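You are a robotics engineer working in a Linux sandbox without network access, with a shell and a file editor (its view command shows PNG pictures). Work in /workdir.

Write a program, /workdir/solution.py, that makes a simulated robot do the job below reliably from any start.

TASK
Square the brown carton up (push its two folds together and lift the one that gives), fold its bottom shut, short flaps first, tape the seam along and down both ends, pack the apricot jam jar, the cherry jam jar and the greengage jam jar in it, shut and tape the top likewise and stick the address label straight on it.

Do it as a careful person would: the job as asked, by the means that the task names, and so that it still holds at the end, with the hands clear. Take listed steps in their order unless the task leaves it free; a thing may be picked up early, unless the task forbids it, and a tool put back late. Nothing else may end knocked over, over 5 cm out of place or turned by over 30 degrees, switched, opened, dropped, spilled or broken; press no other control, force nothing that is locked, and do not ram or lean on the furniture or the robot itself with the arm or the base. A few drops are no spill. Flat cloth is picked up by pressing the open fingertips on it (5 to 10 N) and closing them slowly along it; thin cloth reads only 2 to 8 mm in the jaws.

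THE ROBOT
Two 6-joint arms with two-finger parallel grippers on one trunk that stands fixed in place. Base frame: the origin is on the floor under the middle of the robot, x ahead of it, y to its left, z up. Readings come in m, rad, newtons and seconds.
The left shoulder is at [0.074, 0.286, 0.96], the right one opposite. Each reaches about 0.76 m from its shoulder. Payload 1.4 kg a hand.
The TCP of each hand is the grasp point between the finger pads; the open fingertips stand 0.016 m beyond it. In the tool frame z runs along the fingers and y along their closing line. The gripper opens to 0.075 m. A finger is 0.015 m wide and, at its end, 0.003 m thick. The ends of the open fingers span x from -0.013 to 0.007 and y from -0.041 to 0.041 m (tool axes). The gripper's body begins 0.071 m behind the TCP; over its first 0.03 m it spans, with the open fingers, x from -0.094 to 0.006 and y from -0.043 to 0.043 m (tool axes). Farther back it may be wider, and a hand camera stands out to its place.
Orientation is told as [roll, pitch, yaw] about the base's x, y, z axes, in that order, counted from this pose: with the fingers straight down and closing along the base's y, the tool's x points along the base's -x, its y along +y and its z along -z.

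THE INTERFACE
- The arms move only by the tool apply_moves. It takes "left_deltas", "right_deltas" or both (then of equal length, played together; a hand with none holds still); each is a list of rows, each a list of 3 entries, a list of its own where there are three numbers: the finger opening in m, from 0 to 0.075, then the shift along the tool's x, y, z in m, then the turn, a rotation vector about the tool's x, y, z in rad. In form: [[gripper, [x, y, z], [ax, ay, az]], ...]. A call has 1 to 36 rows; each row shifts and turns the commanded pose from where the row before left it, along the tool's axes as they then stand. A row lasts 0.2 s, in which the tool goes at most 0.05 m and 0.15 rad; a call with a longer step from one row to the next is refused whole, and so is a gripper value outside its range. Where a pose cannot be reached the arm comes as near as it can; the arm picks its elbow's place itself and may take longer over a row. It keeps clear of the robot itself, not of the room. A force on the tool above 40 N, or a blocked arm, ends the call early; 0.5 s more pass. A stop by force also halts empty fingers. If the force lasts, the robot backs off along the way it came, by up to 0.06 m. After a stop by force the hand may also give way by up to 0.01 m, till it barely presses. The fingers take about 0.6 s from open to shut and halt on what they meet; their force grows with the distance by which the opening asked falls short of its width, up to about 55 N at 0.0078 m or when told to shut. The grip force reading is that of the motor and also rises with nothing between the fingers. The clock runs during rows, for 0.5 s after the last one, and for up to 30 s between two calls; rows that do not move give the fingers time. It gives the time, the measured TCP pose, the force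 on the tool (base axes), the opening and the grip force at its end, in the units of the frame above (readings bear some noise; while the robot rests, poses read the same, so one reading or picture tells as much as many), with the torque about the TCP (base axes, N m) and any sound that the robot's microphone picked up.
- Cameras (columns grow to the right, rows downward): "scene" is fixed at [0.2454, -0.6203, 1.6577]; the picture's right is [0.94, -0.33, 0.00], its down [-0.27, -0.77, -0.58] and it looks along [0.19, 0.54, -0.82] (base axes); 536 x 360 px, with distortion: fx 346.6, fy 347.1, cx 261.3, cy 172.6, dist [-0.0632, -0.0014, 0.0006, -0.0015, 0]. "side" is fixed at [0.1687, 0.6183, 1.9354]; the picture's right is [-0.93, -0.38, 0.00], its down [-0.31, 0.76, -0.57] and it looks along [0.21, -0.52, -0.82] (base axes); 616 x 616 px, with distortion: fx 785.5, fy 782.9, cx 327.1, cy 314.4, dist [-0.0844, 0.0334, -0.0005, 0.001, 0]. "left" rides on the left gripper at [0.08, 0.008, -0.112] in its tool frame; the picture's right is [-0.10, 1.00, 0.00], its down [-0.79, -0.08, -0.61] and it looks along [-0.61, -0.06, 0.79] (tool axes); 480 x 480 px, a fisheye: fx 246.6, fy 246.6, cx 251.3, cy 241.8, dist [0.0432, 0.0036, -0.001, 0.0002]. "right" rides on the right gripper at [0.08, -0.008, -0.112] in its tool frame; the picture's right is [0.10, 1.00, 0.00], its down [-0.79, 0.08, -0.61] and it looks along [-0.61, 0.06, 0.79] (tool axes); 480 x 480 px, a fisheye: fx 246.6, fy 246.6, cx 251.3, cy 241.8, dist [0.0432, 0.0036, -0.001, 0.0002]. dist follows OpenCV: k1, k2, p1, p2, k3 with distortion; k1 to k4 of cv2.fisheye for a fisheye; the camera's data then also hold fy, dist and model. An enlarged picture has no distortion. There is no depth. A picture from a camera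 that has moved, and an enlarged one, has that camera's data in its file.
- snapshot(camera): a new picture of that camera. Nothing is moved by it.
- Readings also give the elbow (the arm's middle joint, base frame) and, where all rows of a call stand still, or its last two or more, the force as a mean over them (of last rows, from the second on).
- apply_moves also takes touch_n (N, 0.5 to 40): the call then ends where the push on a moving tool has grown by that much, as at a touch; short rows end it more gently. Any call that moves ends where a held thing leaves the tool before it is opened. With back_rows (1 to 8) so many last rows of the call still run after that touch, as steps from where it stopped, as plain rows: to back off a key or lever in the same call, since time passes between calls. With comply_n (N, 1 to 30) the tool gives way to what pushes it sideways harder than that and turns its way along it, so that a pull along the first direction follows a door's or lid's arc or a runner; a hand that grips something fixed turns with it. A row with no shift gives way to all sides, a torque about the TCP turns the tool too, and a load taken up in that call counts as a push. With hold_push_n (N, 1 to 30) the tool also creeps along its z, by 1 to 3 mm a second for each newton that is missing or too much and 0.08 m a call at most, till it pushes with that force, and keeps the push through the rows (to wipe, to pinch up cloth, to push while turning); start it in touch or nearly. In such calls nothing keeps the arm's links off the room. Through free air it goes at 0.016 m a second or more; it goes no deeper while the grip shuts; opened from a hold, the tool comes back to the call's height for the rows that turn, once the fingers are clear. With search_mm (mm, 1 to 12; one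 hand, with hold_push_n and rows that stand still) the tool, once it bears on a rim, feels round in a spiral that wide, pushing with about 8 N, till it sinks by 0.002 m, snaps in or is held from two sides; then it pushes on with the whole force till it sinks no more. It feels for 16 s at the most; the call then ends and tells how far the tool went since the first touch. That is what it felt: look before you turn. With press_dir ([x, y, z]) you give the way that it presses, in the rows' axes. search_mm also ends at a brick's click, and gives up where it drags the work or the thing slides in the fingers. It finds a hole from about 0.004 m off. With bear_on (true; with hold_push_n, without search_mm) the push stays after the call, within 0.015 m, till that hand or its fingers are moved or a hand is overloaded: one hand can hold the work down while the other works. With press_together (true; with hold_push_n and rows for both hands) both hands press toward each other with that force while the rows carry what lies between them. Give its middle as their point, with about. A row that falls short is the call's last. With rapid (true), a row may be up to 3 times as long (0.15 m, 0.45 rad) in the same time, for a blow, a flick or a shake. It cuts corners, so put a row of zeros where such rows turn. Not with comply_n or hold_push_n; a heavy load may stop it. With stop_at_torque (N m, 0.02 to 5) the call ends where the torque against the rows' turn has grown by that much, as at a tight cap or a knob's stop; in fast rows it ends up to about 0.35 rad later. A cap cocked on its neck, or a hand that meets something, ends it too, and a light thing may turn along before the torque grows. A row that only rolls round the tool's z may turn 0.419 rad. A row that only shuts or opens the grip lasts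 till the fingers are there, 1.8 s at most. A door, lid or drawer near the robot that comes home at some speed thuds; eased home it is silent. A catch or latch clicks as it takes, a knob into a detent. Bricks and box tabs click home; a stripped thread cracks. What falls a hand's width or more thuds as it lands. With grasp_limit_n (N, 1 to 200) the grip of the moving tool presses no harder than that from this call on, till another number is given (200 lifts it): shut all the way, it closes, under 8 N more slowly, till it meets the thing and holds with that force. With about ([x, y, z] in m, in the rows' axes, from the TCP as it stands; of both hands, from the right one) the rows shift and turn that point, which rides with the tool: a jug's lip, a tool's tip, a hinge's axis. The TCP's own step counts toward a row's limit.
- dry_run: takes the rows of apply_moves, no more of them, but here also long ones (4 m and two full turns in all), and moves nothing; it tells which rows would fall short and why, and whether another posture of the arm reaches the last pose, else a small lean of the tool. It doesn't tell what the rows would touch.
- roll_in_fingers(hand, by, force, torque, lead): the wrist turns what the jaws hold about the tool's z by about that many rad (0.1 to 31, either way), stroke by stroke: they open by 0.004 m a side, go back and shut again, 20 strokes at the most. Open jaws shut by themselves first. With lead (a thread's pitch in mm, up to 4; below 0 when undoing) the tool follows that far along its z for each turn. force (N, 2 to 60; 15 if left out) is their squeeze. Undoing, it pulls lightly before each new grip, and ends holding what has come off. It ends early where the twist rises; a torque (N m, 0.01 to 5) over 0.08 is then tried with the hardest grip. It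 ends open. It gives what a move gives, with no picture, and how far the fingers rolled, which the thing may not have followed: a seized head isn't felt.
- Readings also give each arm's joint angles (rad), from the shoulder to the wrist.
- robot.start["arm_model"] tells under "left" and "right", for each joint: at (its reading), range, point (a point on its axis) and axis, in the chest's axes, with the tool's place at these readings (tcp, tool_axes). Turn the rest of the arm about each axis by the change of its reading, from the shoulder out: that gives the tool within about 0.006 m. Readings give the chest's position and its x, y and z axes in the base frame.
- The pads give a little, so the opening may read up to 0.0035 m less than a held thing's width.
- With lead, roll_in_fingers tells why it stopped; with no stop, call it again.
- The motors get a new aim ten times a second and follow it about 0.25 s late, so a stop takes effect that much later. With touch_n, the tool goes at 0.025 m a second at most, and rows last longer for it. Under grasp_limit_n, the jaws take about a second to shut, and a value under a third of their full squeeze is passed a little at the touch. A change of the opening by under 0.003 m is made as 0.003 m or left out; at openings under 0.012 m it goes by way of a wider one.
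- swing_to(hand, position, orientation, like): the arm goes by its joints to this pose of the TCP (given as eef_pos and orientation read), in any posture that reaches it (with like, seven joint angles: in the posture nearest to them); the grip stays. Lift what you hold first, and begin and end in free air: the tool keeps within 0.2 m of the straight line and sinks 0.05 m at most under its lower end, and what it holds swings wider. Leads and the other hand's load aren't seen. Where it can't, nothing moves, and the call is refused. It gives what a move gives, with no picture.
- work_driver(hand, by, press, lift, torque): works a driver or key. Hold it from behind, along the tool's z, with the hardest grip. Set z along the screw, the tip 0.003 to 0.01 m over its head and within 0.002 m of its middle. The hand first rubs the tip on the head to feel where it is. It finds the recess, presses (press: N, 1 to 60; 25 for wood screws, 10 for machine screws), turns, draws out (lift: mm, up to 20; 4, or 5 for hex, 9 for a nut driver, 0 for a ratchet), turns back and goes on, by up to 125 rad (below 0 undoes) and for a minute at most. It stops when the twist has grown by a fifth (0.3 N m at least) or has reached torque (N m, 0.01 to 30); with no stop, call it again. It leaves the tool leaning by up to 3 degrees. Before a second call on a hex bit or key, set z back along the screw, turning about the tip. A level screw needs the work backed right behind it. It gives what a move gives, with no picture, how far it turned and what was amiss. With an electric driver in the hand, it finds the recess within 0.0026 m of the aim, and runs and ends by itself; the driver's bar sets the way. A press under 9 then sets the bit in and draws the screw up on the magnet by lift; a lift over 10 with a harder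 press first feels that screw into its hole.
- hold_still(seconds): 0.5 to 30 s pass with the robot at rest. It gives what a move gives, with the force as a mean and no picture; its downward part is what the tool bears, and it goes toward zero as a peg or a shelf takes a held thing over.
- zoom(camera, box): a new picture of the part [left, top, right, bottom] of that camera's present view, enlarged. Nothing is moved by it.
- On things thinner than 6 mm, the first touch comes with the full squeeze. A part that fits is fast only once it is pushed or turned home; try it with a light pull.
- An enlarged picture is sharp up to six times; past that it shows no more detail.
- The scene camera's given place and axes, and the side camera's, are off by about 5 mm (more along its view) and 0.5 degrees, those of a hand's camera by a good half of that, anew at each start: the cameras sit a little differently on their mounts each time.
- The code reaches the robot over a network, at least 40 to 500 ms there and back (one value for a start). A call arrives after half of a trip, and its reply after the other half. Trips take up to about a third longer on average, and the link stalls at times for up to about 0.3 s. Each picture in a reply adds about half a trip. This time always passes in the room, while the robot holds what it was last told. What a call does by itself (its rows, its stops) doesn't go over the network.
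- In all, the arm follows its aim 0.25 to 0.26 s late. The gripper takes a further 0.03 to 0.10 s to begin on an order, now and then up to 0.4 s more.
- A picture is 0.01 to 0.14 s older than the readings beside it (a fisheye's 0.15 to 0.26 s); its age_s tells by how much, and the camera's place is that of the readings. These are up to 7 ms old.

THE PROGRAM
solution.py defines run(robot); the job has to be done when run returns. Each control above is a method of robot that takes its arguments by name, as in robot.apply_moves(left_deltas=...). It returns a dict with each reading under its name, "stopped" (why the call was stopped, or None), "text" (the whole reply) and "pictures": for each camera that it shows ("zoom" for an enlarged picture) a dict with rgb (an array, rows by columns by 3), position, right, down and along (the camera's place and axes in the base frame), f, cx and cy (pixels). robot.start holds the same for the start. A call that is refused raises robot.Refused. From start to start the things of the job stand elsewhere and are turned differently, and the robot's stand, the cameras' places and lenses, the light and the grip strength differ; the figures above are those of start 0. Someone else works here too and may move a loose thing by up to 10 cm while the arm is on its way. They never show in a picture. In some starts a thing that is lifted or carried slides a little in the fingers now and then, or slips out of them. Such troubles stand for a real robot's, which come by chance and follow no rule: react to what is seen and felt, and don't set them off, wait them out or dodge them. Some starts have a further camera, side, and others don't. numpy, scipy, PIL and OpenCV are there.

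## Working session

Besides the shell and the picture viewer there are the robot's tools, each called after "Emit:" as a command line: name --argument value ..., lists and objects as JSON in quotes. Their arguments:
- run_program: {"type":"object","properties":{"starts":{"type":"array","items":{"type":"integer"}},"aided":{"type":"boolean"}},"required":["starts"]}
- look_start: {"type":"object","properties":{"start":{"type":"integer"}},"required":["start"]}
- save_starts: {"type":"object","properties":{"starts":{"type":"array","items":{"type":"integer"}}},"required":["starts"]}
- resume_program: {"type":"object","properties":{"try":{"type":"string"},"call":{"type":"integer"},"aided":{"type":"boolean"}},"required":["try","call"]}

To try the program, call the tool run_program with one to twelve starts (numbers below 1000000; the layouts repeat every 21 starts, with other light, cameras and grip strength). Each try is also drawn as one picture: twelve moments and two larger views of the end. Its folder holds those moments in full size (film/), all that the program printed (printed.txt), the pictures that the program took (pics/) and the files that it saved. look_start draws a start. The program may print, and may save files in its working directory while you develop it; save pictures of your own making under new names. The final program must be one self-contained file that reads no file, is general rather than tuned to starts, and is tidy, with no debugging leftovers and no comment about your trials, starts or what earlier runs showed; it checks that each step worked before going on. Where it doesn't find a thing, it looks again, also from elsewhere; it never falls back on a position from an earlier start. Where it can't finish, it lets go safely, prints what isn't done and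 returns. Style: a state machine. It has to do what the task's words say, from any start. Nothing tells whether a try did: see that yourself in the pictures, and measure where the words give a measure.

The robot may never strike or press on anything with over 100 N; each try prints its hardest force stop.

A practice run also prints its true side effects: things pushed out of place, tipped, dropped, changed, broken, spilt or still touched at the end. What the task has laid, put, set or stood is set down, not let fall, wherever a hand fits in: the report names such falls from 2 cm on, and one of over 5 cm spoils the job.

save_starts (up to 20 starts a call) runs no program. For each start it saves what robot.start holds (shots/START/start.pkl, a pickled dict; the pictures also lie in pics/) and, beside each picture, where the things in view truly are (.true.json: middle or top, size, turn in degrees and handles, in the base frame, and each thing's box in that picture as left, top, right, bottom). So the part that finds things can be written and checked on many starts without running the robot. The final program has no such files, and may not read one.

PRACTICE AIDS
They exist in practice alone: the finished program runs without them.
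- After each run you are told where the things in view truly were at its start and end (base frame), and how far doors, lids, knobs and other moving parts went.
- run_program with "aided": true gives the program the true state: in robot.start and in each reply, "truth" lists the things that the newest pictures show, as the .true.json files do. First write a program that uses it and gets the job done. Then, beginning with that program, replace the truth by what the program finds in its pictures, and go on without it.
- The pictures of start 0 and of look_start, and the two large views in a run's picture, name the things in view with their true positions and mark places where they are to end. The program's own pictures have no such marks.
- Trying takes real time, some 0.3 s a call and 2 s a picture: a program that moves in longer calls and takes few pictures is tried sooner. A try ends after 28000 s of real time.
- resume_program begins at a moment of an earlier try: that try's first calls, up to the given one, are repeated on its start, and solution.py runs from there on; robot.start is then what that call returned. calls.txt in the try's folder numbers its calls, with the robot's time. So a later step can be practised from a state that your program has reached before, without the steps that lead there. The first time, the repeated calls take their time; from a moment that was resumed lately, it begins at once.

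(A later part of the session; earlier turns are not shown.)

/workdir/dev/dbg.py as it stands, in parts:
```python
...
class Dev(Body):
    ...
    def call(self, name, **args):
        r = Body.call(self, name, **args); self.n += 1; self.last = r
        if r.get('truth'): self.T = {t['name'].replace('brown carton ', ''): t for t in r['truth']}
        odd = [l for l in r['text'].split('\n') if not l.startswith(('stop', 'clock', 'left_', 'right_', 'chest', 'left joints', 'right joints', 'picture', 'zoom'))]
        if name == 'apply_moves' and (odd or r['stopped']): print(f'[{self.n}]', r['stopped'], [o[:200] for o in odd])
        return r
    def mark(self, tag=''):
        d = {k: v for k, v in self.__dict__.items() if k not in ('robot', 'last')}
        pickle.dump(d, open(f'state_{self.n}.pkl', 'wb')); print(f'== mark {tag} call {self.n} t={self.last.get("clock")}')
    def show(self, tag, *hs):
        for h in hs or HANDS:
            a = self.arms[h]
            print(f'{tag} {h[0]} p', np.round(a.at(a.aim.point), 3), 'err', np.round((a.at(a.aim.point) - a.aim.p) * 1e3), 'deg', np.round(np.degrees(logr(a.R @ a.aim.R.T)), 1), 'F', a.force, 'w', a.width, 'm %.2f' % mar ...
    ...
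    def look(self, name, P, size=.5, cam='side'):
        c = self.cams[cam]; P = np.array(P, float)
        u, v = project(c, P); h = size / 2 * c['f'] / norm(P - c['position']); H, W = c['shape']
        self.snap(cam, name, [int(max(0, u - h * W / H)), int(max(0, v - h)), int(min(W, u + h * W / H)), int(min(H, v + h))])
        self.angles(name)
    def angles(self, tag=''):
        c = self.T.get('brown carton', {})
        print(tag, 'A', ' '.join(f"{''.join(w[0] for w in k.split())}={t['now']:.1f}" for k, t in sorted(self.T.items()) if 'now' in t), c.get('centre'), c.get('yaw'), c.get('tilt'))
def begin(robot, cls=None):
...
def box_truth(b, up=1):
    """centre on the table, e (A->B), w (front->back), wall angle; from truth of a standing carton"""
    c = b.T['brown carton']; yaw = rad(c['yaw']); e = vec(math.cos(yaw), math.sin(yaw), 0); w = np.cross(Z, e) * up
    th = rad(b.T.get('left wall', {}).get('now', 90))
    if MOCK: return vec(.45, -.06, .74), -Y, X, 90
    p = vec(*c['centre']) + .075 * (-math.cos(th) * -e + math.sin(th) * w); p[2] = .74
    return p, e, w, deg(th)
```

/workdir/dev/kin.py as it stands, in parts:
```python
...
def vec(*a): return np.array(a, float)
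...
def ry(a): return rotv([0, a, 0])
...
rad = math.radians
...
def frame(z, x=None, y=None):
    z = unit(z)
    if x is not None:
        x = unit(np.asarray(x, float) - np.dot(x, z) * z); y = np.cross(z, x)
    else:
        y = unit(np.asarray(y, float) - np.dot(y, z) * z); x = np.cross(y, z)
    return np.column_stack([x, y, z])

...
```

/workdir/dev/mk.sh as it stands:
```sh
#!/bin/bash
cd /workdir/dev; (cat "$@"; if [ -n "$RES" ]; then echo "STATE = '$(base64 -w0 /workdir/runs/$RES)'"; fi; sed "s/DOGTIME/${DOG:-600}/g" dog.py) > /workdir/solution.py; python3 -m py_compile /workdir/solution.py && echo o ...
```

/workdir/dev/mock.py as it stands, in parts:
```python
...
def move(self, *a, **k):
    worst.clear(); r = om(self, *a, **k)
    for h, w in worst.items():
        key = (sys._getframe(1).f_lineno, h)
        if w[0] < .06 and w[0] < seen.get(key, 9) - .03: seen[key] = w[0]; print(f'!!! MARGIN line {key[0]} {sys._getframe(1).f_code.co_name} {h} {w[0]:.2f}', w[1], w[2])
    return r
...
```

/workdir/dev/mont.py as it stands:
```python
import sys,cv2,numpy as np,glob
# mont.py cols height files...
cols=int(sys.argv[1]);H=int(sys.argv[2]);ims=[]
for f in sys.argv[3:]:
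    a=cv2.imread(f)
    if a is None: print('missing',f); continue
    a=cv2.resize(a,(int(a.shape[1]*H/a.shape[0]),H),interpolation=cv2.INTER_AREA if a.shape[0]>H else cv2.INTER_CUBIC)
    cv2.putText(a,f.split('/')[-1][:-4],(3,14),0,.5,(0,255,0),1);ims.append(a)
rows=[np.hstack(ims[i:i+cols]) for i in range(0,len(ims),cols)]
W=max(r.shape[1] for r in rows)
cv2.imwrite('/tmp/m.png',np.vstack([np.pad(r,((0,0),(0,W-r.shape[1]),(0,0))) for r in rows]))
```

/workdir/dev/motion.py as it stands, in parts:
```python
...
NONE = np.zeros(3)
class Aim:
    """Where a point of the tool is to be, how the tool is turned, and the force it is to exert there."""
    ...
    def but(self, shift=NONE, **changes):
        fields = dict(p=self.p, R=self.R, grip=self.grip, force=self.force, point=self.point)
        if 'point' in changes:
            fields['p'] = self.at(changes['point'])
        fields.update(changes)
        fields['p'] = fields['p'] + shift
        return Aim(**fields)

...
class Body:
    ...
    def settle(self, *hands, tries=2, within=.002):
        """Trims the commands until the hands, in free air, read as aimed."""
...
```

Emit:
resume_program --try "042_start0" --call 76 --aided true

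```text
start 0: the program ran to its end; ended at 169 s after 13 calls; force stops 0; side effects: none; picture: runs/043_start0/film.png
truly, at the start (base frame, m): brown carton middle [0.526, 0.044, 0.742], turned -85.0 degrees; apricot jam jar middle [0.411, -0.336, 0.782], turned -78.0 degrees; brown carton inside top [0.484, 0.04, 0.819], turned -85.0 degrees; cherry jam jar middle [0.433, -0.443, 0.782], turned -78.0 degrees; greengage jam jar middle [0.505, -0.372, 0.782], turned -78.0 degrees; address label middle [0.41, 0.26, 0.815], turned -100.0 degrees; brown carton left bottom flap middle [0.441, 0.066, 0.749], turned to 0.0 degrees (shut 90.0, open 0.0); brown carton front bottom flap middle [0.44, 0.036, 0.742], turned to 0.0 degrees (shut 90.0, open 0.0); label feeder middle [0.436, 0.255, 0.777], turned -100.0 degrees; jam board middle [0.461, -0.381, 0.746], turned -78.0 degrees; brown carton back bottom flap middle [0.454, -0.113, 0.751], turned to 0.0 degrees (shut 90.0, open 0.0); brown carton left wall middle [0.523, 0.074, 0.749], turned to 2.0 degrees (shut 90.0, open 0.0); brown carton right bottom flap middle [0.46, -0.143, 0.744], turned to -0.0 degrees (shut 90.0, open 0.0); brown carton back wall middle [0.54, -0.106, 0.751], turned to 178.0 degrees (shut 90.0, open 0.0); brown carton left top flap middle [0.605, 0.081, 0.749], turned to 0.0 degrees (shut 90.0, open 0.0); brown carton front top flap middle [0.612, 0.052, 0.742], turned to 0.0 degrees (shut 90.0, open 0.0)
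truly, at the end (base frame, m): brown carton middle [0.397, -0.018, 0.864], turned -84.0 degrees; apricot jam jar middle [0.411, -0.336, 0.782], turned -78.0 degrees; brown carton inside top [0.473, -0.01, 0.906], turned -84.0 degrees; cherry jam jar middle [0.433, -0.443, 0.782], turned -78.0 degrees; greengage jam jar middle [0.505, -0.372, 0.782], turned -78.0 degrees; address label middle [0.41, 0.26, 0.815], turned -100.0 degrees; brown carton left bottom flap middle [0.464, 0.055, 0.903], turned to 97.7 degrees (shut 90.0, open 0.0); brown carton right bottom flap middle [0.482, -0.082, 0.903], turned to 98.4 degrees (shut 90.0, open 0.0); brown carton front bottom flap middle [0.396, -0.019, 0.95], turned to -1.4 degrees (shut 90.0, open 0.0); brown carton back bottom flap middle [0.551, -0.009, 0.95], turned to -1.4 degrees (shut 90.0, open 0.0); brown carton left wall middle [0.462, 0.093, 0.864], turned to 87.4 degrees (shut 90.0, open 0.0); brown carton right wall middle [0.485, -0.12, 0.864], turned to 87.4 degrees (shut 90.0, open 0.0); brown carton back wall middle [0.55, -0.009, 0.864], turned to 92.6 degrees (shut 90.0, open 0.0); brown carton left top flap middle [0.462, 0.093, 0.782], turned to -0.6 degrees (shut 90.0, open 0.0); brown carton right top flap middle [0.484, -0.12, 0.782], turned to -0.5 degrees (shut 90.0, open 0.0); brown carton front top flap middle [0.397, -0.018, 0.778], turned to -0.0 degrees (shut 90.0, open 0.0)
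truly, parts that move: brown carton left bottom flap turns from 90 (shut) to 0 (open) degrees: 0 at the start, 0 to 158.1 on the way, 97.7 at the end; brown carton front bottom flap turns from 90 (shut) to 0 (open) degrees: 0 at the start, -3.2 to 0 on the way, -1.4 at the end; brown carton back bottom flap turns from 90 (shut) to 0 (open) degrees: 0 at the start, -3.8 to 0 on the way, -1.4 at the end; brown carton left wall turns from 90 (shut) to 0 (open) degrees: 2 at the start, 2 to 87.5 on the way, 87.4 at the end; brown carton right bottom flap turns from 90 (shut) to 0 (open) degrees: -0 at the start, -1.2 to 155.6 on the way, 98.4 at the end; brown carton back wall turns from 90 (shut) to 0 (open) degrees: 178 at the start, 92.5 to 178 on the way, 92.6 at the end; brown carton left top flap turns from 90 (shut) to 0 (open) degrees: 0 at the start, -0.6 to 0 on the way, -0.6 at the end; brown carton front top flap turns from 90 (shut) to 0 (open) degrees: 0 at the start, -0.1 to 1.1 on the way, -0 at the end
[ 0.4716 -0.0179  0.74  ] [ 0.1564 -0.9877  0.    ] 87.2
 A bbf=-1.5 bw=92.8 fbf=-1.5 ftf=0.9 lbf=57.3 ltf=-0.6 lw=87.2 rbf=44.3 rtf=-0.5 rw=87.2 [0.397, -0.026, 0.864] -81.0 90
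90 l p [0.458 0.039 0.906] err [-4. -0. -2.] deg [0.5 1.1 0.3] F [-1.2  0.5  3.9] w 0.0 m 0.62
90 r p [ 0.477 -0.075  0.906] err [-4.  1. -2.] deg [-0.2  1.  -0.2] F [ 0.5 -0.5  4.1] w 0.0 m 0.52
 A bbf=-1.5 bw=92.5 fbf=-1.5 ftf=0.6 lbf=99.6 ltf=-0.6 lw=87.5 rbf=97.0 rtf=-0.5 rw=87.5 [0.398, -0.026, 0.864] -81.0 90
127 l p [0.46  0.045 0.874] err [-1.  1. -4.] deg [0.5 1.  0.5] F [ 0.2 -2.1  2.7] w 0.0 m 0.75
127 r p [ 0.482 -0.079  0.88 ] err [1. 1. 2.] deg [-0.1 -0.3 -0.4] F [-1.2  2.7  3.2] w 0.0 m 0.63
 A bbf=-1.5 bw=92.5 fbf=-1.5 ftf=0.5 lbf=138.1 ltf=-0.6 lw=87.4 rbf=126.8 rtf=-0.5 rw=87.5 [0.398, -0.026, 0.864] -81.0 90
free A bbf=-1.4 bw=92.6 fbf=-1.5 ftf=0.5 lbf=71.8 ltf=-0.6 lw=87.4 rbf=65.5 rtf=-0.5 rw=87.4 [0.398, -0.026, 0.864] -81.0 90
 A bbf=-1.4 bw=92.6 fbf=-1.5 ftf=0.5 lbf=141.5 ltf=-0.6 lw=87.4 rbf=127.4 rtf=-0.5 rw=87.4 [0.398, -0.026, 0.864] -81.0 90
free A bbf=-1.4 bw=92.6 fbf=-1.5 ftf=0.5 lbf=85.1 ltf=-0.6 lw=87.4 rbf=76.2 rtf=-0.5 rw=87.4 [0.398, -0.025, 0.864] -81.0 90
147 l p [0.458 0.056 0.853] err [-3.  4. -5.] deg [1.3 1.5 0.7] F [ 0.3 -4.3  5.2] w 0.0 m 0.84
147 r p [ 0.482 -0.096  0.861] err [-0. -8.  3.] deg [-0.9  0.3 -1.2] F [-0.5  2.9  2.6] w 0.0 m 0.70
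a0 A bbf=-1.4 bw=92.6 fbf=-1.4 ftf=-0.1 lbf=158.1 ltf=-0.6 lw=87.4 rbf=155.6 rtf=-0.5 rw=87.4 [0.398, -0.025, 0.864] -82.0 90
free A bbf=-1.4 bw=92.6 fbf=-1.4 ftf=-0.0 lbf=97.7 ltf=-0.6 lw=87.4 rbf=98.4 rtf=-0.5 rw=87.4 [0.397, -0.018, 0.864] -84.0 90
a1 A bbf=-1.4 bw=92.6 fbf=-1.4 ftf=-0.0 lbf=97.7 ltf=-0.6 lw=87.4 rbf=98.4 rtf=-0.5 rw=87.4 [0.397, -0.018, 0.864] -84.0 90
== mark  call 89 t=None
wall 66 s
```

```bash
cd /workdir/dev; cp e1.py e_over.py
cat > e1.py <<'EOF'
def run(robot):
    b = begin(robot)
    c, e, w, th = box_truth(b); print(c, e, th)
    g = .035
    def F(phi, f, gap=.003, rho=.058):
        out = {}
        for h, o, side in ('left', w, -e), ('right', -w, e):
            a = rad(phi); u, m = -o*math.sin(a) + Z*math.cos(a), o*math.cos(a) + Z*math.sin(a)
            k = min(phi, 90)/90
            R = frame(-Z - 1.25*side - o*((-.2 + .2*k) if h == 'left' else .1), x=side - Z); s = np.sign(R[:, 1] @ o)
            out[h] = Aim(c + o*.075 + Z*.172 + side*(.012 + .02*k) + u*rho + m*(gap + .003), R, g, -m*f, vec(.003, s*g/2, .014))
        return out
    b.move(**{h: a.but(Z*.02) for h, a in dict(left=b.left.aim, right=b.right.aim).items()})
    b.move(**{h: [a.but(Z*.04, by_joints=True), a] for h, a in F(0, 0, .015).items()}); b.settle('left', 'right')
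    for phi, f in (6, 2), (16, 5), (30, 6), (45, 7), (70, 7), (90, 9):
        b.move(**F(phi, f), speed=.06); b.show(f'{phi}'); b.angles()
        if phi in (6, 45): b.look(f'a{phi}', c + Z*.14, .5)
    b.call('hold_still', seconds=10); b.look('a3', c + Z*.14, .5); b.mark()
    b.move(**F(35, 0, .015), speed=.06); b.look('a4', c + Z*.14, .5); b.mark()
EOF
RES=043_start0/state_89.pkl DOG=250 ./mk.sh kin.py motion.py dbg.py e1.py; sed -i 's/if MOCK: return vec(.45, -.06, .74), -Y, X, 90/if MOCK: return vec(.472, -.01, .74), rz(.1) @ -Y, rz(.1) @ X, 90/' dbg.py;RES=043_start0/state_89.pkl DOG=250 ./mk.sh kin.py motion.py dbg.py e1.py; timeout 60 python3 mock.py
```

```text
ok
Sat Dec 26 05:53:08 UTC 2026
ok
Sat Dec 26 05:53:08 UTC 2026
[ 0.472 -0.01   0.74 ] [ 0.0998 -0.995   0.    ] 90
== mark  call 101 t=10.4
== mark  call 103 t=12.5
wall 1 s
sim time 12.5
```

Emit:
resume_program --try "043_start0" --call 89 --aided true

```text
start 0: the program ran to its end; ended at 196 s after 16 calls; force stops 0; side effects: none; picture: runs/044_start0/film.png
truly, at the start (base frame, m): brown carton middle [0.526, 0.044, 0.742], turned -85.0 degrees; apricot jam jar middle [0.411, -0.336, 0.782], turned -78.0 degrees; brown carton inside top [0.484, 0.04, 0.819], turned -85.0 degrees; cherry jam jar middle [0.433, -0.443, 0.782], turned -78.0 degrees; greengage jam jar middle [0.505, -0.372, 0.782], turned -78.0 degrees; address label middle [0.41, 0.26, 0.815], turned -100.0 degrees; brown carton left bottom flap middle [0.441, 0.066, 0.749], turned to 0.0 degrees (shut 90.0, open 0.0); brown carton front bottom flap middle [0.44, 0.036, 0.742], turned to 0.0 degrees (shut 90.0, open 0.0); label feeder middle [0.436, 0.255, 0.777], turned -100.0 degrees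; jam board middle [0.461, -0.381, 0.746], turned -78.0 degrees; brown carton back bottom flap middle [0.454, -0.113, 0.751], turned to 0.0 degrees (shut 90.0, open 0.0); brown carton left wall middle [0.523, 0.074, 0.749], turned to 2.0 degrees (shut 90.0, open 0.0); brown carton right bottom flap middle [0.46, -0.143, 0.744], turned to -0.0 degrees (shut 90.0, open 0.0); brown carton back wall middle [0.54, -0.106, 0.751], turned to 178.0 degrees (shut 90.0, open 0.0); brown carton left top flap middle [0.605, 0.081, 0.749], turned to 0.0 degrees (shut 90.0, open 0.0); brown carton front top flap middle [0.612, 0.052, 0.742], turned to 0.0 degrees (shut 90.0, open 0.0)
truly, at the end (base frame, m): brown carton middle [0.351, -0.035, 0.864], turned -79.0 degrees; apricot jam jar middle [0.411, -0.336, 0.782], turned -78.0 degrees; brown carton inside top [0.427, -0.02, 0.906], turned -79.0 degrees; cherry jam jar middle [0.433, -0.443, 0.782], turned -78.0 degrees; greengage jam jar middle [0.505, -0.372, 0.782], turned -78.0 degrees; address label middle [0.41, 0.26, 0.815], turned -100.0 degrees; brown carton back bottom flap middle [0.501, -0.004, 0.95], turned to 1.4 degrees (shut 90.0, open 0.0); brown carton front bottom flap middle [0.375, -0.03, 0.942], turned to 38.0 degrees (shut 90.0, open 0.0); brown carton right bottom flap middle [0.439, -0.087, 0.911], turned to 86.4 degrees (shut 90.0, open 0.0); brown carton left bottom flap middle [0.414, 0.048, 0.908], turned to 90.9 degrees (shut 90.0, open 0.0); brown carton back wall middle [0.502, -0.004, 0.864], turned to 89.5 degrees (shut 90.0, open 0.0); brown carton right wall middle [0.447, -0.124, 0.864], turned to 90.5 degrees (shut 90.0, open 0.0); brown carton left wall middle [0.406, 0.085, 0.864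], turned to 90.5 degrees (shut 90.0, open 0.0); brown carton back top flap middle [0.503, -0.004, 0.778], turned to -1.3 degrees (shut 90.0, open 0.0); brown carton right top flap middle [0.447, -0.125, 0.782], turned to -0.5 degrees (shut 90.0, open 0.0); brown carton front top flap middle [0.353, -0.035, 0.778], turned to 1.6 degrees (shut 90.0, open 0.0)
truly, parts that move: brown carton left bottom flap turns from 90 (shut) to 0 (open) degrees: 0 at the start, 0 to 158.1 on the way, 90.9 at the end; brown carton front bottom flap turns from 90 (shut) to 0 (open) degrees: 0 at the start, -1.5 to 71 on the way, 38 at the end; brown carton back bottom flap turns from 90 (shut) to 0 (open) degrees: 0 at the start, -1.5 to 13.8 on the way, 1.4 at the end; brown carton left wall turns from 90 (shut) to 0 (open) degrees: 2 at the start, 2 to 90.5 on the way, 90.5 at the end; brown carton right bottom flap turns from 90 (shut) to 0 (open) degrees: -0 at the start, -0 to 155.6 on the way, 86.4 at the end; brown carton back wall turns from 90 (shut) to 0 (open) degrees: 178 at the start, 89.5 to 178 on the way, 89.5 at the end; brown carton left top flap turns from 90 (shut) to 0 (open) degrees: 0 at the start, -0.6 to 0 on the way, -0.6 at the end; brown carton front top flap turns from 90 (shut) to 0 (open) degrees: 0 at the start, -0.1 to 11.1 on the way, 1.6 at the end
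 0.1045 -0.9945  0.    ] 87.4
6 l p [0.543 0.007 0.964] err [-2. -0. -7.] deg [ 0.3  1.6 -0.2] F [ 4.9 -0.8  0.4] w 0.0351 m 0.43
6 r p [ 0.399 -0.034  0.971] err [1. 0. 1.] deg [ 0.2 -0.4 -0.1] F [-3.6  0.  -0.3] w 0.0351 m 0.72
 A bbf=2.7 btf=1.0 bw=92.6 fbf=2.7 ftf=0.0 lbf=95.8 ltf=-0.6 lw=87.4 rbf=96.5 rw=87.4 [0.392, -0.021, 0.864] -83.0 90
a6 A bbf=2.7 btf=1.0 bw=92.6 fbf=2.7 ftf=0.0 lbf=95.8 ltf=-0.6 lw=87.4 rbf=96.5 rw=87.4 [0.392, -0.021, 0.864] -83.0 90
16 l p [0.534 0.008 0.963] err [-1. -0. -7.] deg [0.3 1.1 0.1] F [6.7 1.9 1.5] w 0.0354 m 0.49
16 r p [ 0.408 -0.035  0.97 ] err [-1.  1.  1.] deg [0.3 0.2 0.1] F [-6.4 -0.6  0.8] w 0.0354 m 0.71
 A bbf=8.4 btf=0.9 bw=92.6 fbf=10.6 ftf=0.0 lbf=95.8 ltf=-0.6 lw=87.4 rbf=96.5 rw=87.4 [0.392, -0.023, 0.864] -81.0 90
30 l p [0.527 0.01  0.961] err [ 6.  0. -4.] deg [ 0.3 -0.5  0.3] F [ 9.3 -0.1  1.6] w 0.0357 m 0.57
30 r p [ 0.417 -0.035  0.967] err [-6.  2.  2.] deg [0.9 1.2 0.5] F [-8.6 -0.6  2.6] w 0.0354 m 0.68
 A bbf=12.7 btf=0.6 bw=92.6 fbf=20.3 ftf=0.4 lbf=94.7 ltf=-0.6 lw=87.4 rbf=89.9 rw=87.4 [0.39, -0.024, 0.864] -79.0 90
45 l p [0.516 0.013 0.959] err [8. 0. 2.] deg [ 0.2 -1.5  0.5] F [8.4 0.8 5. ] w 0.0357 m 0.65
45 r p [ 0.431 -0.037  0.955] err [-6.  3. -2.] deg [0.5 1.5 0.6] F [-8.5  1.7  2.9] w 0.0354 m 0.67
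 A bbf=13.8 btf=-0.2 bw=92.5 fbf=44.3 ftf=1.2 lbf=91.0 lw=87.5 rbf=87.7 rtf=-0.5 rw=87.5 [0.384, -0.032, 0.864] -75.0 90
a45 A bbf=13.8 btf=-0.2 bw=92.5 fbf=44.7 ftf=1.2 lbf=91.0 lw=87.5 rbf=87.7 rtf=-0.5 rw=87.5 [0.384, -0.032, 0.864] -75.0 90
70 l p [0.5   0.016 0.941] err [9. 0. 3.] deg [ 0.1 -1.7  0.4] F [ 4.  -0.4  7.1] w 0.0354 m 0.78
70 r p [ 0.461 -0.047  0.926] err [  8.  -4. -11.] deg [-0.9 -0.8 -0.6] F [-1.9 -0.1  2.3] w 0.0348 m 0.65
 A bbf=8.4 btf=-3.3 bw=91.3 fbf=56.2 ftf=6.9 lbf=90.9 lw=88.7 rbf=86.7 rtf=-0.5 rw=88.7 [0.362, -0.04, 0.864] -74.0 90
90 l p [0.503 0.018 0.941] err [17. -3. 23.] deg [-1.5 -4.   0.9] F [ 1.5  0.9 17.2] w 0.0351 m 0.79
90 r p [ 0.467 -0.047  0.906] err [  9.  -0. -12.] deg [-1.5 -1.9 -0.1] F [2.2 3.  5.7] w 0.0348 m 0.68
 A bbf=4.2 btf=-6.4 bw=91.1 fbf=69.2 ftf=10.2 lbf=90.9 lw=88.9 rbf=92.7 rtf=-0.5 rw=88.9 [0.357, -0.042, 0.863] -74.0 90
a3 A bbf=3.9 btf=-7.4 bw=90.9 fbf=71.0 ftf=11.1 lbf=90.9 lw=89.1 rbf=94.6 rtf=-0.5 rw=89.1 [0.356, -0.042, 0.863] -74.0 90
== mark  call 103 t=None
a4 A bbf=1.4 btf=-1.3 bw=89.5 fbf=38.0 ftf=1.6 lbf=90.9 lw=90.5 rbf=86.4 rtf=-0.5 rw=90.5 [0.351, -0.035, 0.864] -79.0 90
== mark  call 105 t=None
wall 55 s
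```

```bash
cd /workdir/runs/044_start0 && head -6 printed.txt && python3 ../../dev/mont.py 4 480 a6.png a45.png a3.png a4.png && echo done
```

```text
[ 0.4719 -0.0136  0.74  ] [ 0.1045 -0.9945  0.    ] 87.4
6 l p [0.543 0.007 0.964] err [-2. -0. -7.] deg [ 0.3  1.6 -0.2] F [ 4.9 -0.8  0.4] w 0.0351 m 0.43
6 r p [ 0.399 -0.034  0.971] err [1. 0. 1.] deg [ 0.2 -0.4 -0.1] F [-3.6  0.  -0.3] w 0.0351 m 0.72
 A bbf=2.7 btf=1.0 bw=92.6 fbf=2.7 ftf=0.0 lbf=95.8 ltf=-0.6 lw=87.4 rbf=96.5 rw=87.4 [0.392, -0.021, 0.864] -83.0 90
a6 A bbf=2.7 btf=1.0 bw=92.6 fbf=2.7 ftf=0.0 lbf=95.8 ltf=-0.6 lw=87.4 rbf=96.5 rw=87.4 [0.392, -0.021, 0.864] -83.0 90
16 l p [0.534 0.008 0.963] err [-1. -0. -7.] deg [0.3 1.1 0.1] F [6.7 1.9 1.5] w 0.0354 m 0.49
done
```

View /tmp/m.png

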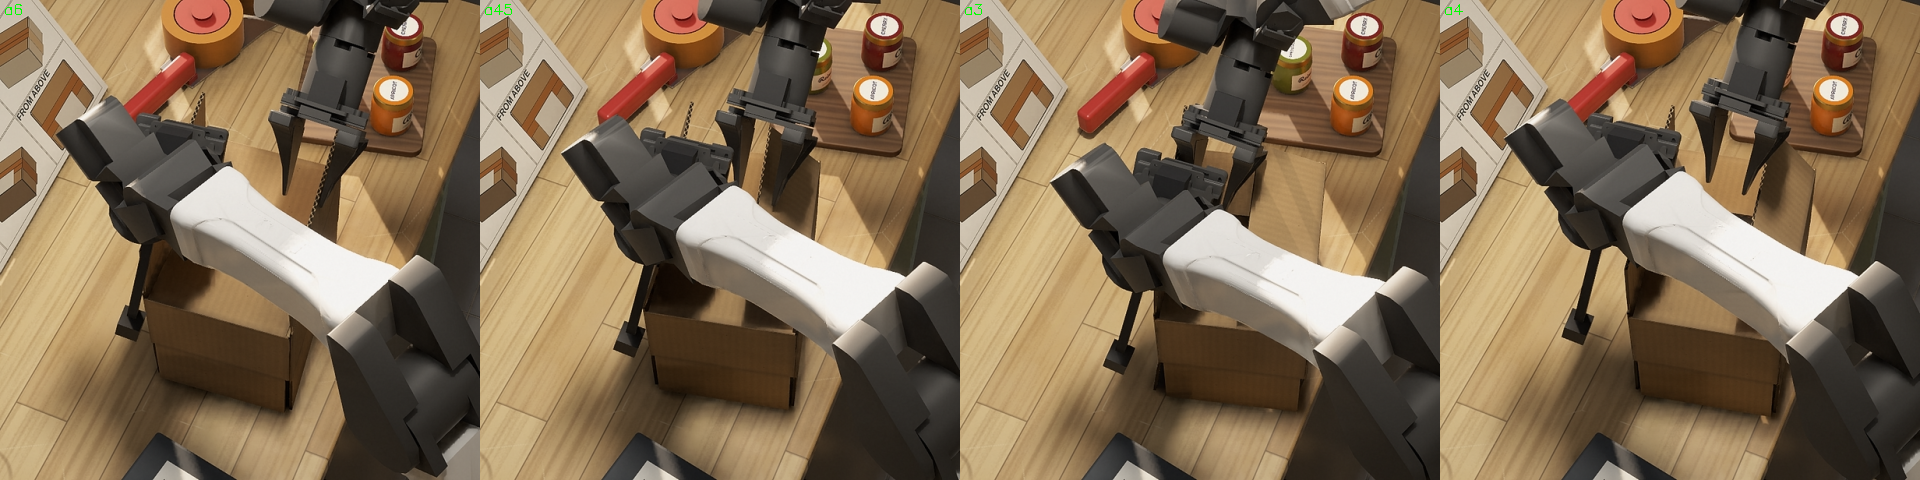

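```bash
cd /workdir/dev; cp e1.py e_long.py
cat > e1.py <<'EOF'
def run(robot):
    b = begin(robot)
    c, e, w, th = box_truth(b); print(c, e, th)
    def F(h, phi, f, gap=.003, rho=.058, g=.035, y=0, extra=NONE):
        o, side = (w, -e) if h == 'left' else (-w, e)
        a = rad(phi); u, m = -o*math.sin(a) + Z*math.cos(a), o*math.cos(a) + Z*math.sin(a)
        R = frame(-Z - 1.25*side - o*(0 if h == 'left' else .3), x=side - Z); s = np.sign(R[:, 1] @ o)
        return Aim(c + o*.075 + Z*.172 - e*y + u*rho + m*(gap + .003), R, g, -m*f + extra, vec(.003, s*g/2, .014))
    R = lambda *a, **k: F('right', *a, g=0, y=.02, **k)
    L = lambda *a, **k: F('left', *a, y=.075, **k)
    b.move(right=b.right.aim.but(Z*.03), left=b.left.aim.but(Z*.03))
    b.move(right=R(35, 0, .02, rho=.05), left=[L(0, 0, .015, g=.06).but(Z*.03), L(0, 0, .015, rho=.035, g=.06)], speed=.1)
    b.move(right=R(40, 1, rho=.05), left=L(0, 1, rho=.035, g=.06), speed=.06); b.show('1'); b.angles()
    b.move(right=[R(65, 6, rho=.05), R(90, 14, rho=.05)], left=[L(0, 3, rho=.035, g=.06), L(0, 0, rho=.035, g=.06)], speed=.06); b.show('2'); b.look('a0', c + Z*.14, .5)
    c, e, w, th = box_truth(b)
    b.move(left=L(0, 0, .008, g=.06), speed=.06)
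    hold = b.right.aim
    for phi, f in (16, 7), (35, 7), (60, 6), (90, 10):
        l = L(phi, f, g=.06 - .015*(phi == 90), rho=.058 if phi < 90 else .053)
        b.move(left=l, right=hold.but(force=hold.force - l.force*vec(.8, .8, 0)), speed=.06); b.show(f'{phi}'); b.angles()
    b.call('hold_still', seconds=10); b.look('a1', c + Z*.14, .5); b.mark()
    b.move(left=b.left.aim.but(force=-Z*20, point=vec(.003, 0, .014)), right=hold.but(Z*.03 + e*.03, force=NONE), speed=.06); b.show('alone'); b.look('a2', c + Z*.14, .5); b.mark()
EOF
RES=044_start0/state_105.pkl DOG=250 ./mk.sh kin.py motion.py dbg.py e1.py; timeout 60 python3 mock.py
```

```text
ok
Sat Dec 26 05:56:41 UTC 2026
[ 0.472 -0.01   0.74 ] [ 0.0998 -0.995   0.    ] 90
== mark  call 117 t=13.1
== mark  call 119 t=14.8
wall 1 s
sim time 14.8
```

Emit:
resume_program --try "044_start0" --call 105 --aided true

```text
start 0: the program ran to its end; ended at 223 s after 14 calls; force stops 0; side effects: parcel back bottom is still touched; parcel front bottom is still touched; picture: runs/045_start0/film.png
truly, at the start (base frame, m): brown carton middle [0.526, 0.044, 0.742], turned -85.0 degrees; apricot jam jar middle [0.411, -0.336, 0.782], turned -78.0 degrees; brown carton inside top [0.484, 0.04, 0.819], turned -85.0 degrees; cherry jam jar middle [0.433, -0.443, 0.782], turned -78.0 degrees; greengage jam jar middle [0.505, -0.372, 0.782], turned -78.0 degrees; address label middle [0.41, 0.26, 0.815], turned -100.0 degrees; brown carton left bottom flap middle [0.441, 0.066, 0.749], turned to 0.0 degrees (shut 90.0, open 0.0); brown carton front bottom flap middle [0.44, 0.036, 0.742], turned to 0.0 degrees (shut 90.0, open 0.0); label feeder middle [0.436, 0.255, 0.777], turned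 -100.0 degrees; jam board middle [0.461, -0.381, 0.746], turned -78.0 degrees; brown carton back bottom flap middle [0.454, -0.113, 0.751], turned to 0.0 degrees (shut 90.0, open 0.0); brown carton left wall middle [0.523, 0.074, 0.749], turned to 2.0 degrees (shut 90.0, open 0.0); brown carton right bottom flap middle [0.46, -0.143, 0.744], turned to -0.0 degrees (shut 90.0, open 0.0); brown carton back wall middle [0.54, -0.106, 0.751], turned to 178.0 degrees (shut 90.0, open 0.0); brown carton left top flap middle [0.605, 0.081, 0.749], turned to 0.0 degrees (shut 90.0, open 0.0); brown carton front top flap middle [0.612, 0.052, 0.742], turned to 0.0 degrees (shut 90.0, open 0.0)
truly, at the end (base frame, m): brown carton middle [0.377, -0.033, 0.864], turned -74.0 degrees; apricot jam jar middle [0.411, -0.336, 0.782], turned -78.0 degrees; brown carton inside top [0.451, -0.012, 0.906], turned -74.0 degrees; cherry jam jar middle [0.433, -0.443, 0.782], turned -78.0 degrees; greengage jam jar middle [0.505, -0.372, 0.782], turned -78.0 degrees; address label middle [0.41, 0.26, 0.815], turned -100.0 degrees; brown carton front bottom flap middle [0.395, -0.028, 0.945], turned to 29.6 degrees (shut 90.0, open 0.0); brown carton left bottom flap middle [0.432, 0.053, 0.907], turned to 90.7 degrees (shut 90.0, open 0.0); brown carton left wall middle [0.423, 0.09, 0.864], turned to 88.8 degrees (shut 90.0, open 0.0); brown carton back bottom flap middle [0.489, -0.004, 0.912], turned to 90.4 degrees (shut 90.0, open 0.0); brown carton right bottom flap middle [0.47, -0.079, 0.908], turned to 90.6 degrees (shut 90.0, open 0.0); brown carton back wall middle [0.526, 0.006, 0.864], turned to 91.2 degrees (shut 90.0, open 0.0); brown carton left top flap middle [0.423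, 0.09, 0.781], turned to -0.6 degrees (shut 90.0, open 0.0); brown carton right wall middle [0.48, -0.116, 0.864], turned to 88.8 degrees (shut 90.0, open 0.0); brown carton front top flap middle [0.373, -0.034, 0.778], turned to -7.2 degrees (shut 90.0, open 0.0); brown carton back top flap middle [0.525, 0.005, 0.778], turned to 1.9 degrees (shut 90.0, open 0.0)
truly, parts that move: brown carton left bottom flap turns from 90 (shut) to 0 (open) degrees: 0 at the start, 0 to 97.7 on the way, 90.7 at the end; brown carton front bottom flap turns from 90 (shut) to 0 (open) degrees: 0 at the start, -1.4 to 71 on the way, 29.6 at the end; brown carton back bottom flap turns from 90 (shut) to 0 (open) degrees: 0 at the start, -1.4 to 90.4 on the way, 90.4 at the end; brown carton left wall turns from 90 (shut) to 0 (open) degrees: 2 at the start, 2 to 90.5 on the way, 88.8 at the end; brown carton right bottom flap turns from 90 (shut) to 0 (open) degrees: -0 at the start, -0 to 98.4 on the way, 90.6 at the end; brown carton back wall turns from 90 (shut) to 0 (open) degrees: 178 at the start, 89.5 to 178 on the way, 91.2 at the end; brown carton left top flap turns from 90 (shut) to 0 (open) degrees: 0 at the start, -0.6 to 0 on the way, -0.6 at the end; brown carton front top flap turns from 90 (shut) to 0 (open) degrees: 0 at the start, -15.9 to 11.1 on the way, -7.2 at the end
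[ 0.4245 -0.02    0.74  ] [ 0.1908 -0.9816  0.    ] 90.5
1 l p [0.486 0.067 0.945] err [-3. -2. -2.] deg [-0.3  1.1 -0.3] F [2.1 0.  0.6] w 0.06 m 0.79
1 r p [ 0.374 -0.01   0.954] err [ 0. -1. -0.] deg [-0.5 -0.2 -0.3] F [-1.  -0.3 -0.7] w 0.0 m 0.81
 A bbf=0.6 btf=-1.0 bw=91.7 fbf=38.0 ftf=1.4 lbf=90.8 ltf=-0.6 lw=88.3 rbf=85.6 rw=88.3 [0.35, -0.035, 0.864] -77.0 90
2 l p [0.5   0.071 0.947] err [11.  2.  0.] deg [ 1.  -1.9  1.4] F [ 3.2  0.5 -1.1] w 0.0603 m 0.79
2 r p [ 0.364 -0.006  0.91 ] err [-32.  -1.  -8.] deg [0.4 7.7 2.3] F [-4.7 -0.5 17.7] w 0.0 m 0.80
a0 A bbf=3.6 btf=2.0 bw=92.5 fbf=39.4 ftf=-10.8 lbf=90.8 ltf=-0.6 lw=87.5 rbf=86.2 rw=87.5 [0.368, -0.031, 0.863] -76.0 90
16 l p [0.489 0.074 0.963] err [ 3.  2. -6.] deg [0.5 0.8 0.1] F [8.6 1.  0.6] w 0.0606 m 0.82
16 r p [ 0.369 -0.004  0.909] err [-27.   2.  -9.] deg [1.1 6.5 2.1] F [-8.6 -1.1 16.2] w 0.0 m 0.80
 A bbf=14.3 bw=91.9 fbf=39.2 ftf=-15.0 lbf=90.7 ltf=-0.6 lw=88.1 rbf=86.0 rtf=-0.5 rw=88.1 [0.373, -0.03, 0.862] -76.0 89
35 l p [0.476 0.073 0.958] err [ 7.  5. -5.] deg [ 0.8 -0.1  0.5] F [8.8 1.7 2.3] w 0.0606 m 0.84
35 r p [ 0.369 -0.004  0.909] err [-27.   2.  -9.] deg [1.1 6.5 2.1] F [-7.8 -1.  16.5] w 0.0 m 0.80
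 A bbf=30.1 bw=91.3 fbf=39.2 ftf=-15.0 lbf=90.7 ltf=-0.6 lw=88.7 rbf=86.6 rtf=-0.5 rw=88.7 [0.373, -0.03, 0.862] -76.0 89
60 l p [0.469 0.071 0.952] err [19.  8.  6.] deg [ 0.7 -3.3  1.7] F [7.5 2.6 4.6] w 0.0603 m 0.85
60 r p [ 0.369 -0.003  0.909] err [-28.   2.  -9.] deg [1.  6.7 2.3] F [-5.7 -1.2 15.1] w 0.0 m 0.80
 A bbf=40.2 bw=91.2 fbf=38.9 ftf=-15.0 lbf=90.7 ltf=-0.6 lw=88.9 rbf=87.2 rtf=-0.5 rw=88.9 [0.373, -0.03, 0.862] -76.0 89
90 l p [0.454 0.069 0.912] err [ 9.  7. -6.] deg [ 1.6 -0.8  1.3] F [1.4 0.7 8.8] w 0.0447 m 0.85
90 r p [ 0.368 -0.003  0.908] err [-28.   2. -10.] deg [1.  6.8 2.4] F [-3.1  0.6 14.3] w 0.0 m 0.80
 A bbf=90.3 btf=2.7 bw=91.1 fbf=32.6 ftf=-15.2 lbf=90.7 ltf=-0.6 lw=88.9 rbf=90.6 rw=88.9 [0.373, -0.03, 0.862] -76.0 89
a1 A bbf=90.4 btf=3.4 bw=91.1 fbf=30.4 ftf=-15.9 lbf=90.7 ltf=-0.6 lw=88.9 rbf=90.6 rw=88.9 [0.374, -0.029, 0.862] -76.0 89
== mark  call 117 t=None
alone l p [0.431 0.061 0.91 ] err [ 8.  5. -8.] deg [ 1.4 -0.9  1. ] F [ 0.  -0.5 14.7] w 0.0447 m 0.85
alone r p [ 0.398 -0.034  0.951] err [-5. -0.  3.] deg [-0.2  1.6  0. ] F [-0.4  0.   0. ] w 0.0 m 0.76
a2 A bbf=90.4 btf=1.9 bw=91.2 fbf=29.6 ftf=-7.2 lbf=90.7 ltf=-0.6 lw=88.8 rbf=90.6 rw=88.8 [0.377, -0.033, 0.864] -74.0 90
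== mark  call 119 t=None
wall 62 s
```

```bash
cd /workdir/runs/045_start0 && head -9 printed.txt && python3 ../../dev/mont.py 3 520 a0.png a1.png a2.png && echo done
```

```text
[ 0.4245 -0.02    0.74  ] [ 0.1908 -0.9816  0.    ] 90.5
1 l p [0.486 0.067 0.945] err [-3. -2. -2.] deg [-0.3  1.1 -0.3] F [2.1 0.  0.6] w 0.06 m 0.79
1 r p [ 0.374 -0.01   0.954] err [ 0. -1. -0.] deg [-0.5 -0.2 -0.3] F [-1.  -0.3 -0.7] w 0.0 m 0.81
 A bbf=0.6 btf=-1.0 bw=91.7 fbf=38.0 ftf=1.4 lbf=90.8 ltf=-0.6 lw=88.3 rbf=85.6 rw=88.3 [0.35, -0.035, 0.864] -77.0 90
2 l p [0.5   0.071 0.947] err [11.  2.  0.] deg [ 1.  -1.9  1.4] F [ 3.2  0.5 -1.1] w 0.0603 m 0.79
2 r p [ 0.364 -0.006  0.91 ] err [-32.  -1.  -8.] deg [0.4 7.7 2.3] F [-4.7 -0.5 17.7] w 0.0 m 0.80
a0 A bbf=3.6 btf=2.0 bw=92.5 fbf=39.4 ftf=-10.8 lbf=90.8 ltf=-0.6 lw=87.5 rbf=86.2 rw=87.5 [0.368, -0.031, 0.863] -76.0 90
16 l p [0.489 0.074 0.963] err [ 3.  2. -6.] deg [0.5 0.8 0.1] F [8.6 1.  0.6] w 0.0606 m 0.82
16 r p [ 0.369 -0.004  0.909] err [-27.   2.  -9.] deg [1.1 6.5 2.1] F [-8.6 -1.1 16.2] w 0.0 m 0.80
done
```

View /tmp/m.png

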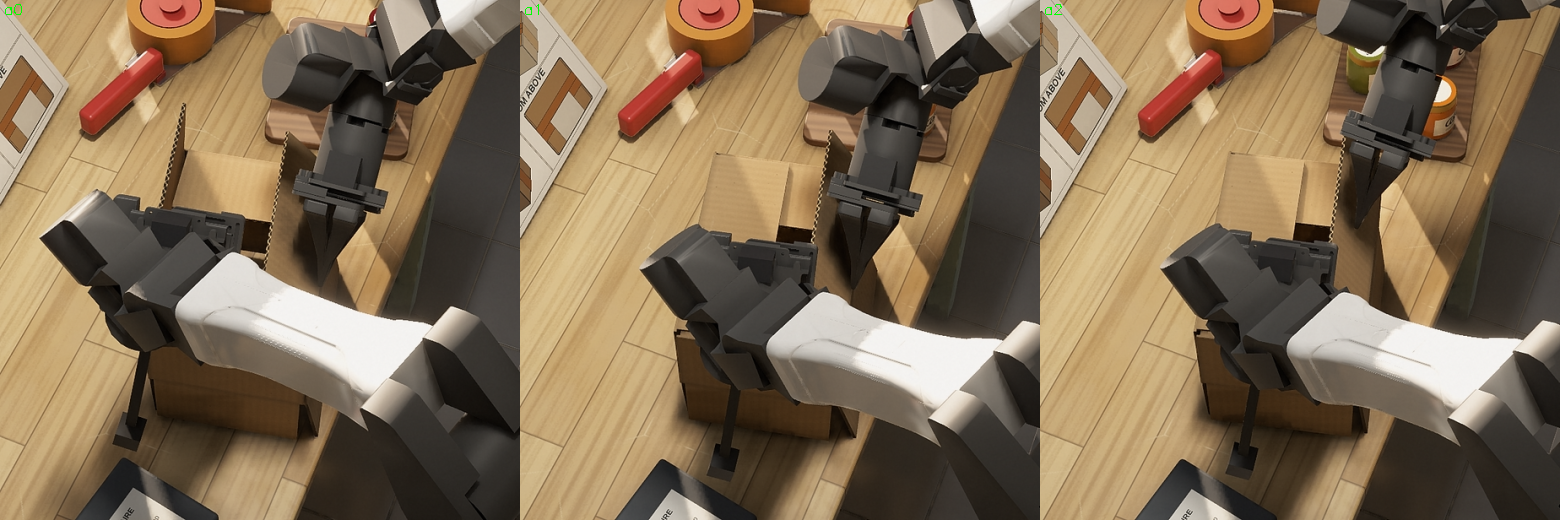

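```bash
cd /workdir/dev
cat > e1.py <<'EOF'
def run(robot):
    b = begin(robot)
    c, e, w, th = box_truth(b); print(c, e, th)
    def F(h, phi, f, gap=.003, rho=.058, g=.035, y=0, extra=NONE):
        o, side = (w, -e) if h == 'left' else (-w, e)
        a = rad(phi); u, m = -o*math.sin(a) + Z*math.cos(a), o*math.cos(a) + Z*math.sin(a)
        R = frame(-Z - 1.25*side - o*(0 if h == 'left' else .1), x=side - Z); s = np.sign(R[:, 1] @ o)
        return Aim(c + o*.075 + Z*.172 - e*y + u*rho + m*(gap + .003), R, g, -m*f + extra, vec(.003, s*g/2, .014))
    R = lambda *a, **k: F('right', *a, g=.03, y=.02, **k)
    L = lambda *a, **k: F('left', *a, y=.08, **k)
    b.move(left=L(90, 10, g=.014, rho=.045, gap=-.002), right=[b.right.aim.but(Z*.05, grip=.03), R(30, 0, .012).but(Z*.03), R(30, 0, .012)], speed=.06); b.show('0'); b.angles()
    for phi, f in (40, 3), (65, 6), (90, 10):
        r = R(phi, f)
        b.move(right=r, left=b.left.aim.but(force=-Z*10 - r.force*vec(.8, .8, 0)), speed=.06); b.show(f'{phi}'); b.angles()
    b.call('hold_still', seconds=10); b.look('a0', c + Z*.14, .5)
    c, e, w, th = box_truth(b)
    hold = b.right.aim
    l = L(90, 0, g=.05, rho=.05)
    b.move(left=[l.but(Z*.01), l.but(force=-Z*20, point=vec(.003, 0, .014))], speed=.05); b.show('both'); b.angles()
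    b.move(right=hold.but(Z*.03 + e*.03, force=NONE), speed=.06); b.show('alone'); b.look('a1', c + Z*.14, .5); b.mark()
    C = vec(.67, -.344, .769); u, v = -Y, -X
    Rg = np.column_stack([u, v, -Z])
    grip = C + u*-.055 + v*.017 - Z*.004
    Rp = ry(-.32) @ Rg
    b.move(right=b.right.aim.but(e*.1 + Z*.03))
    b.move(right=[Aim(grip + vec(-.06, 0, .12), ry(-.45) @ Rg, .06, by_joints=True), Aim(grip - Rp[:, 2]*.05, Rp, .06)])
    b.move(right=Aim(grip, Rp, .06), speed=.06)
    b.move(right=Aim(grip, Rp, 0), rest=5); b.show('shut', 'right')
    b.right.load = (4., vec(.09, -.02, 0))
    b.move(right=Aim(grip + vec(-.05, -.03, .14), Rp, 0), speed=.1); b.look('a2', c + Z*.14, .7); b.mark()
EOF
RES=045_start0/state_119.pkl DOG=250 ./mk.sh kin.py motion.py dbg.py e1.py; timeout 60 python3 mock.py
```

```text
ok
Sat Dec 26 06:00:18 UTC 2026
[ 0.472 -0.01   0.74 ] [ 0.0998 -0.995   0.    ] 90
== mark  call 128 t=11.8
== mark  call 134 t=22.7
wall 1 s
sim time 22.699999999999996
```

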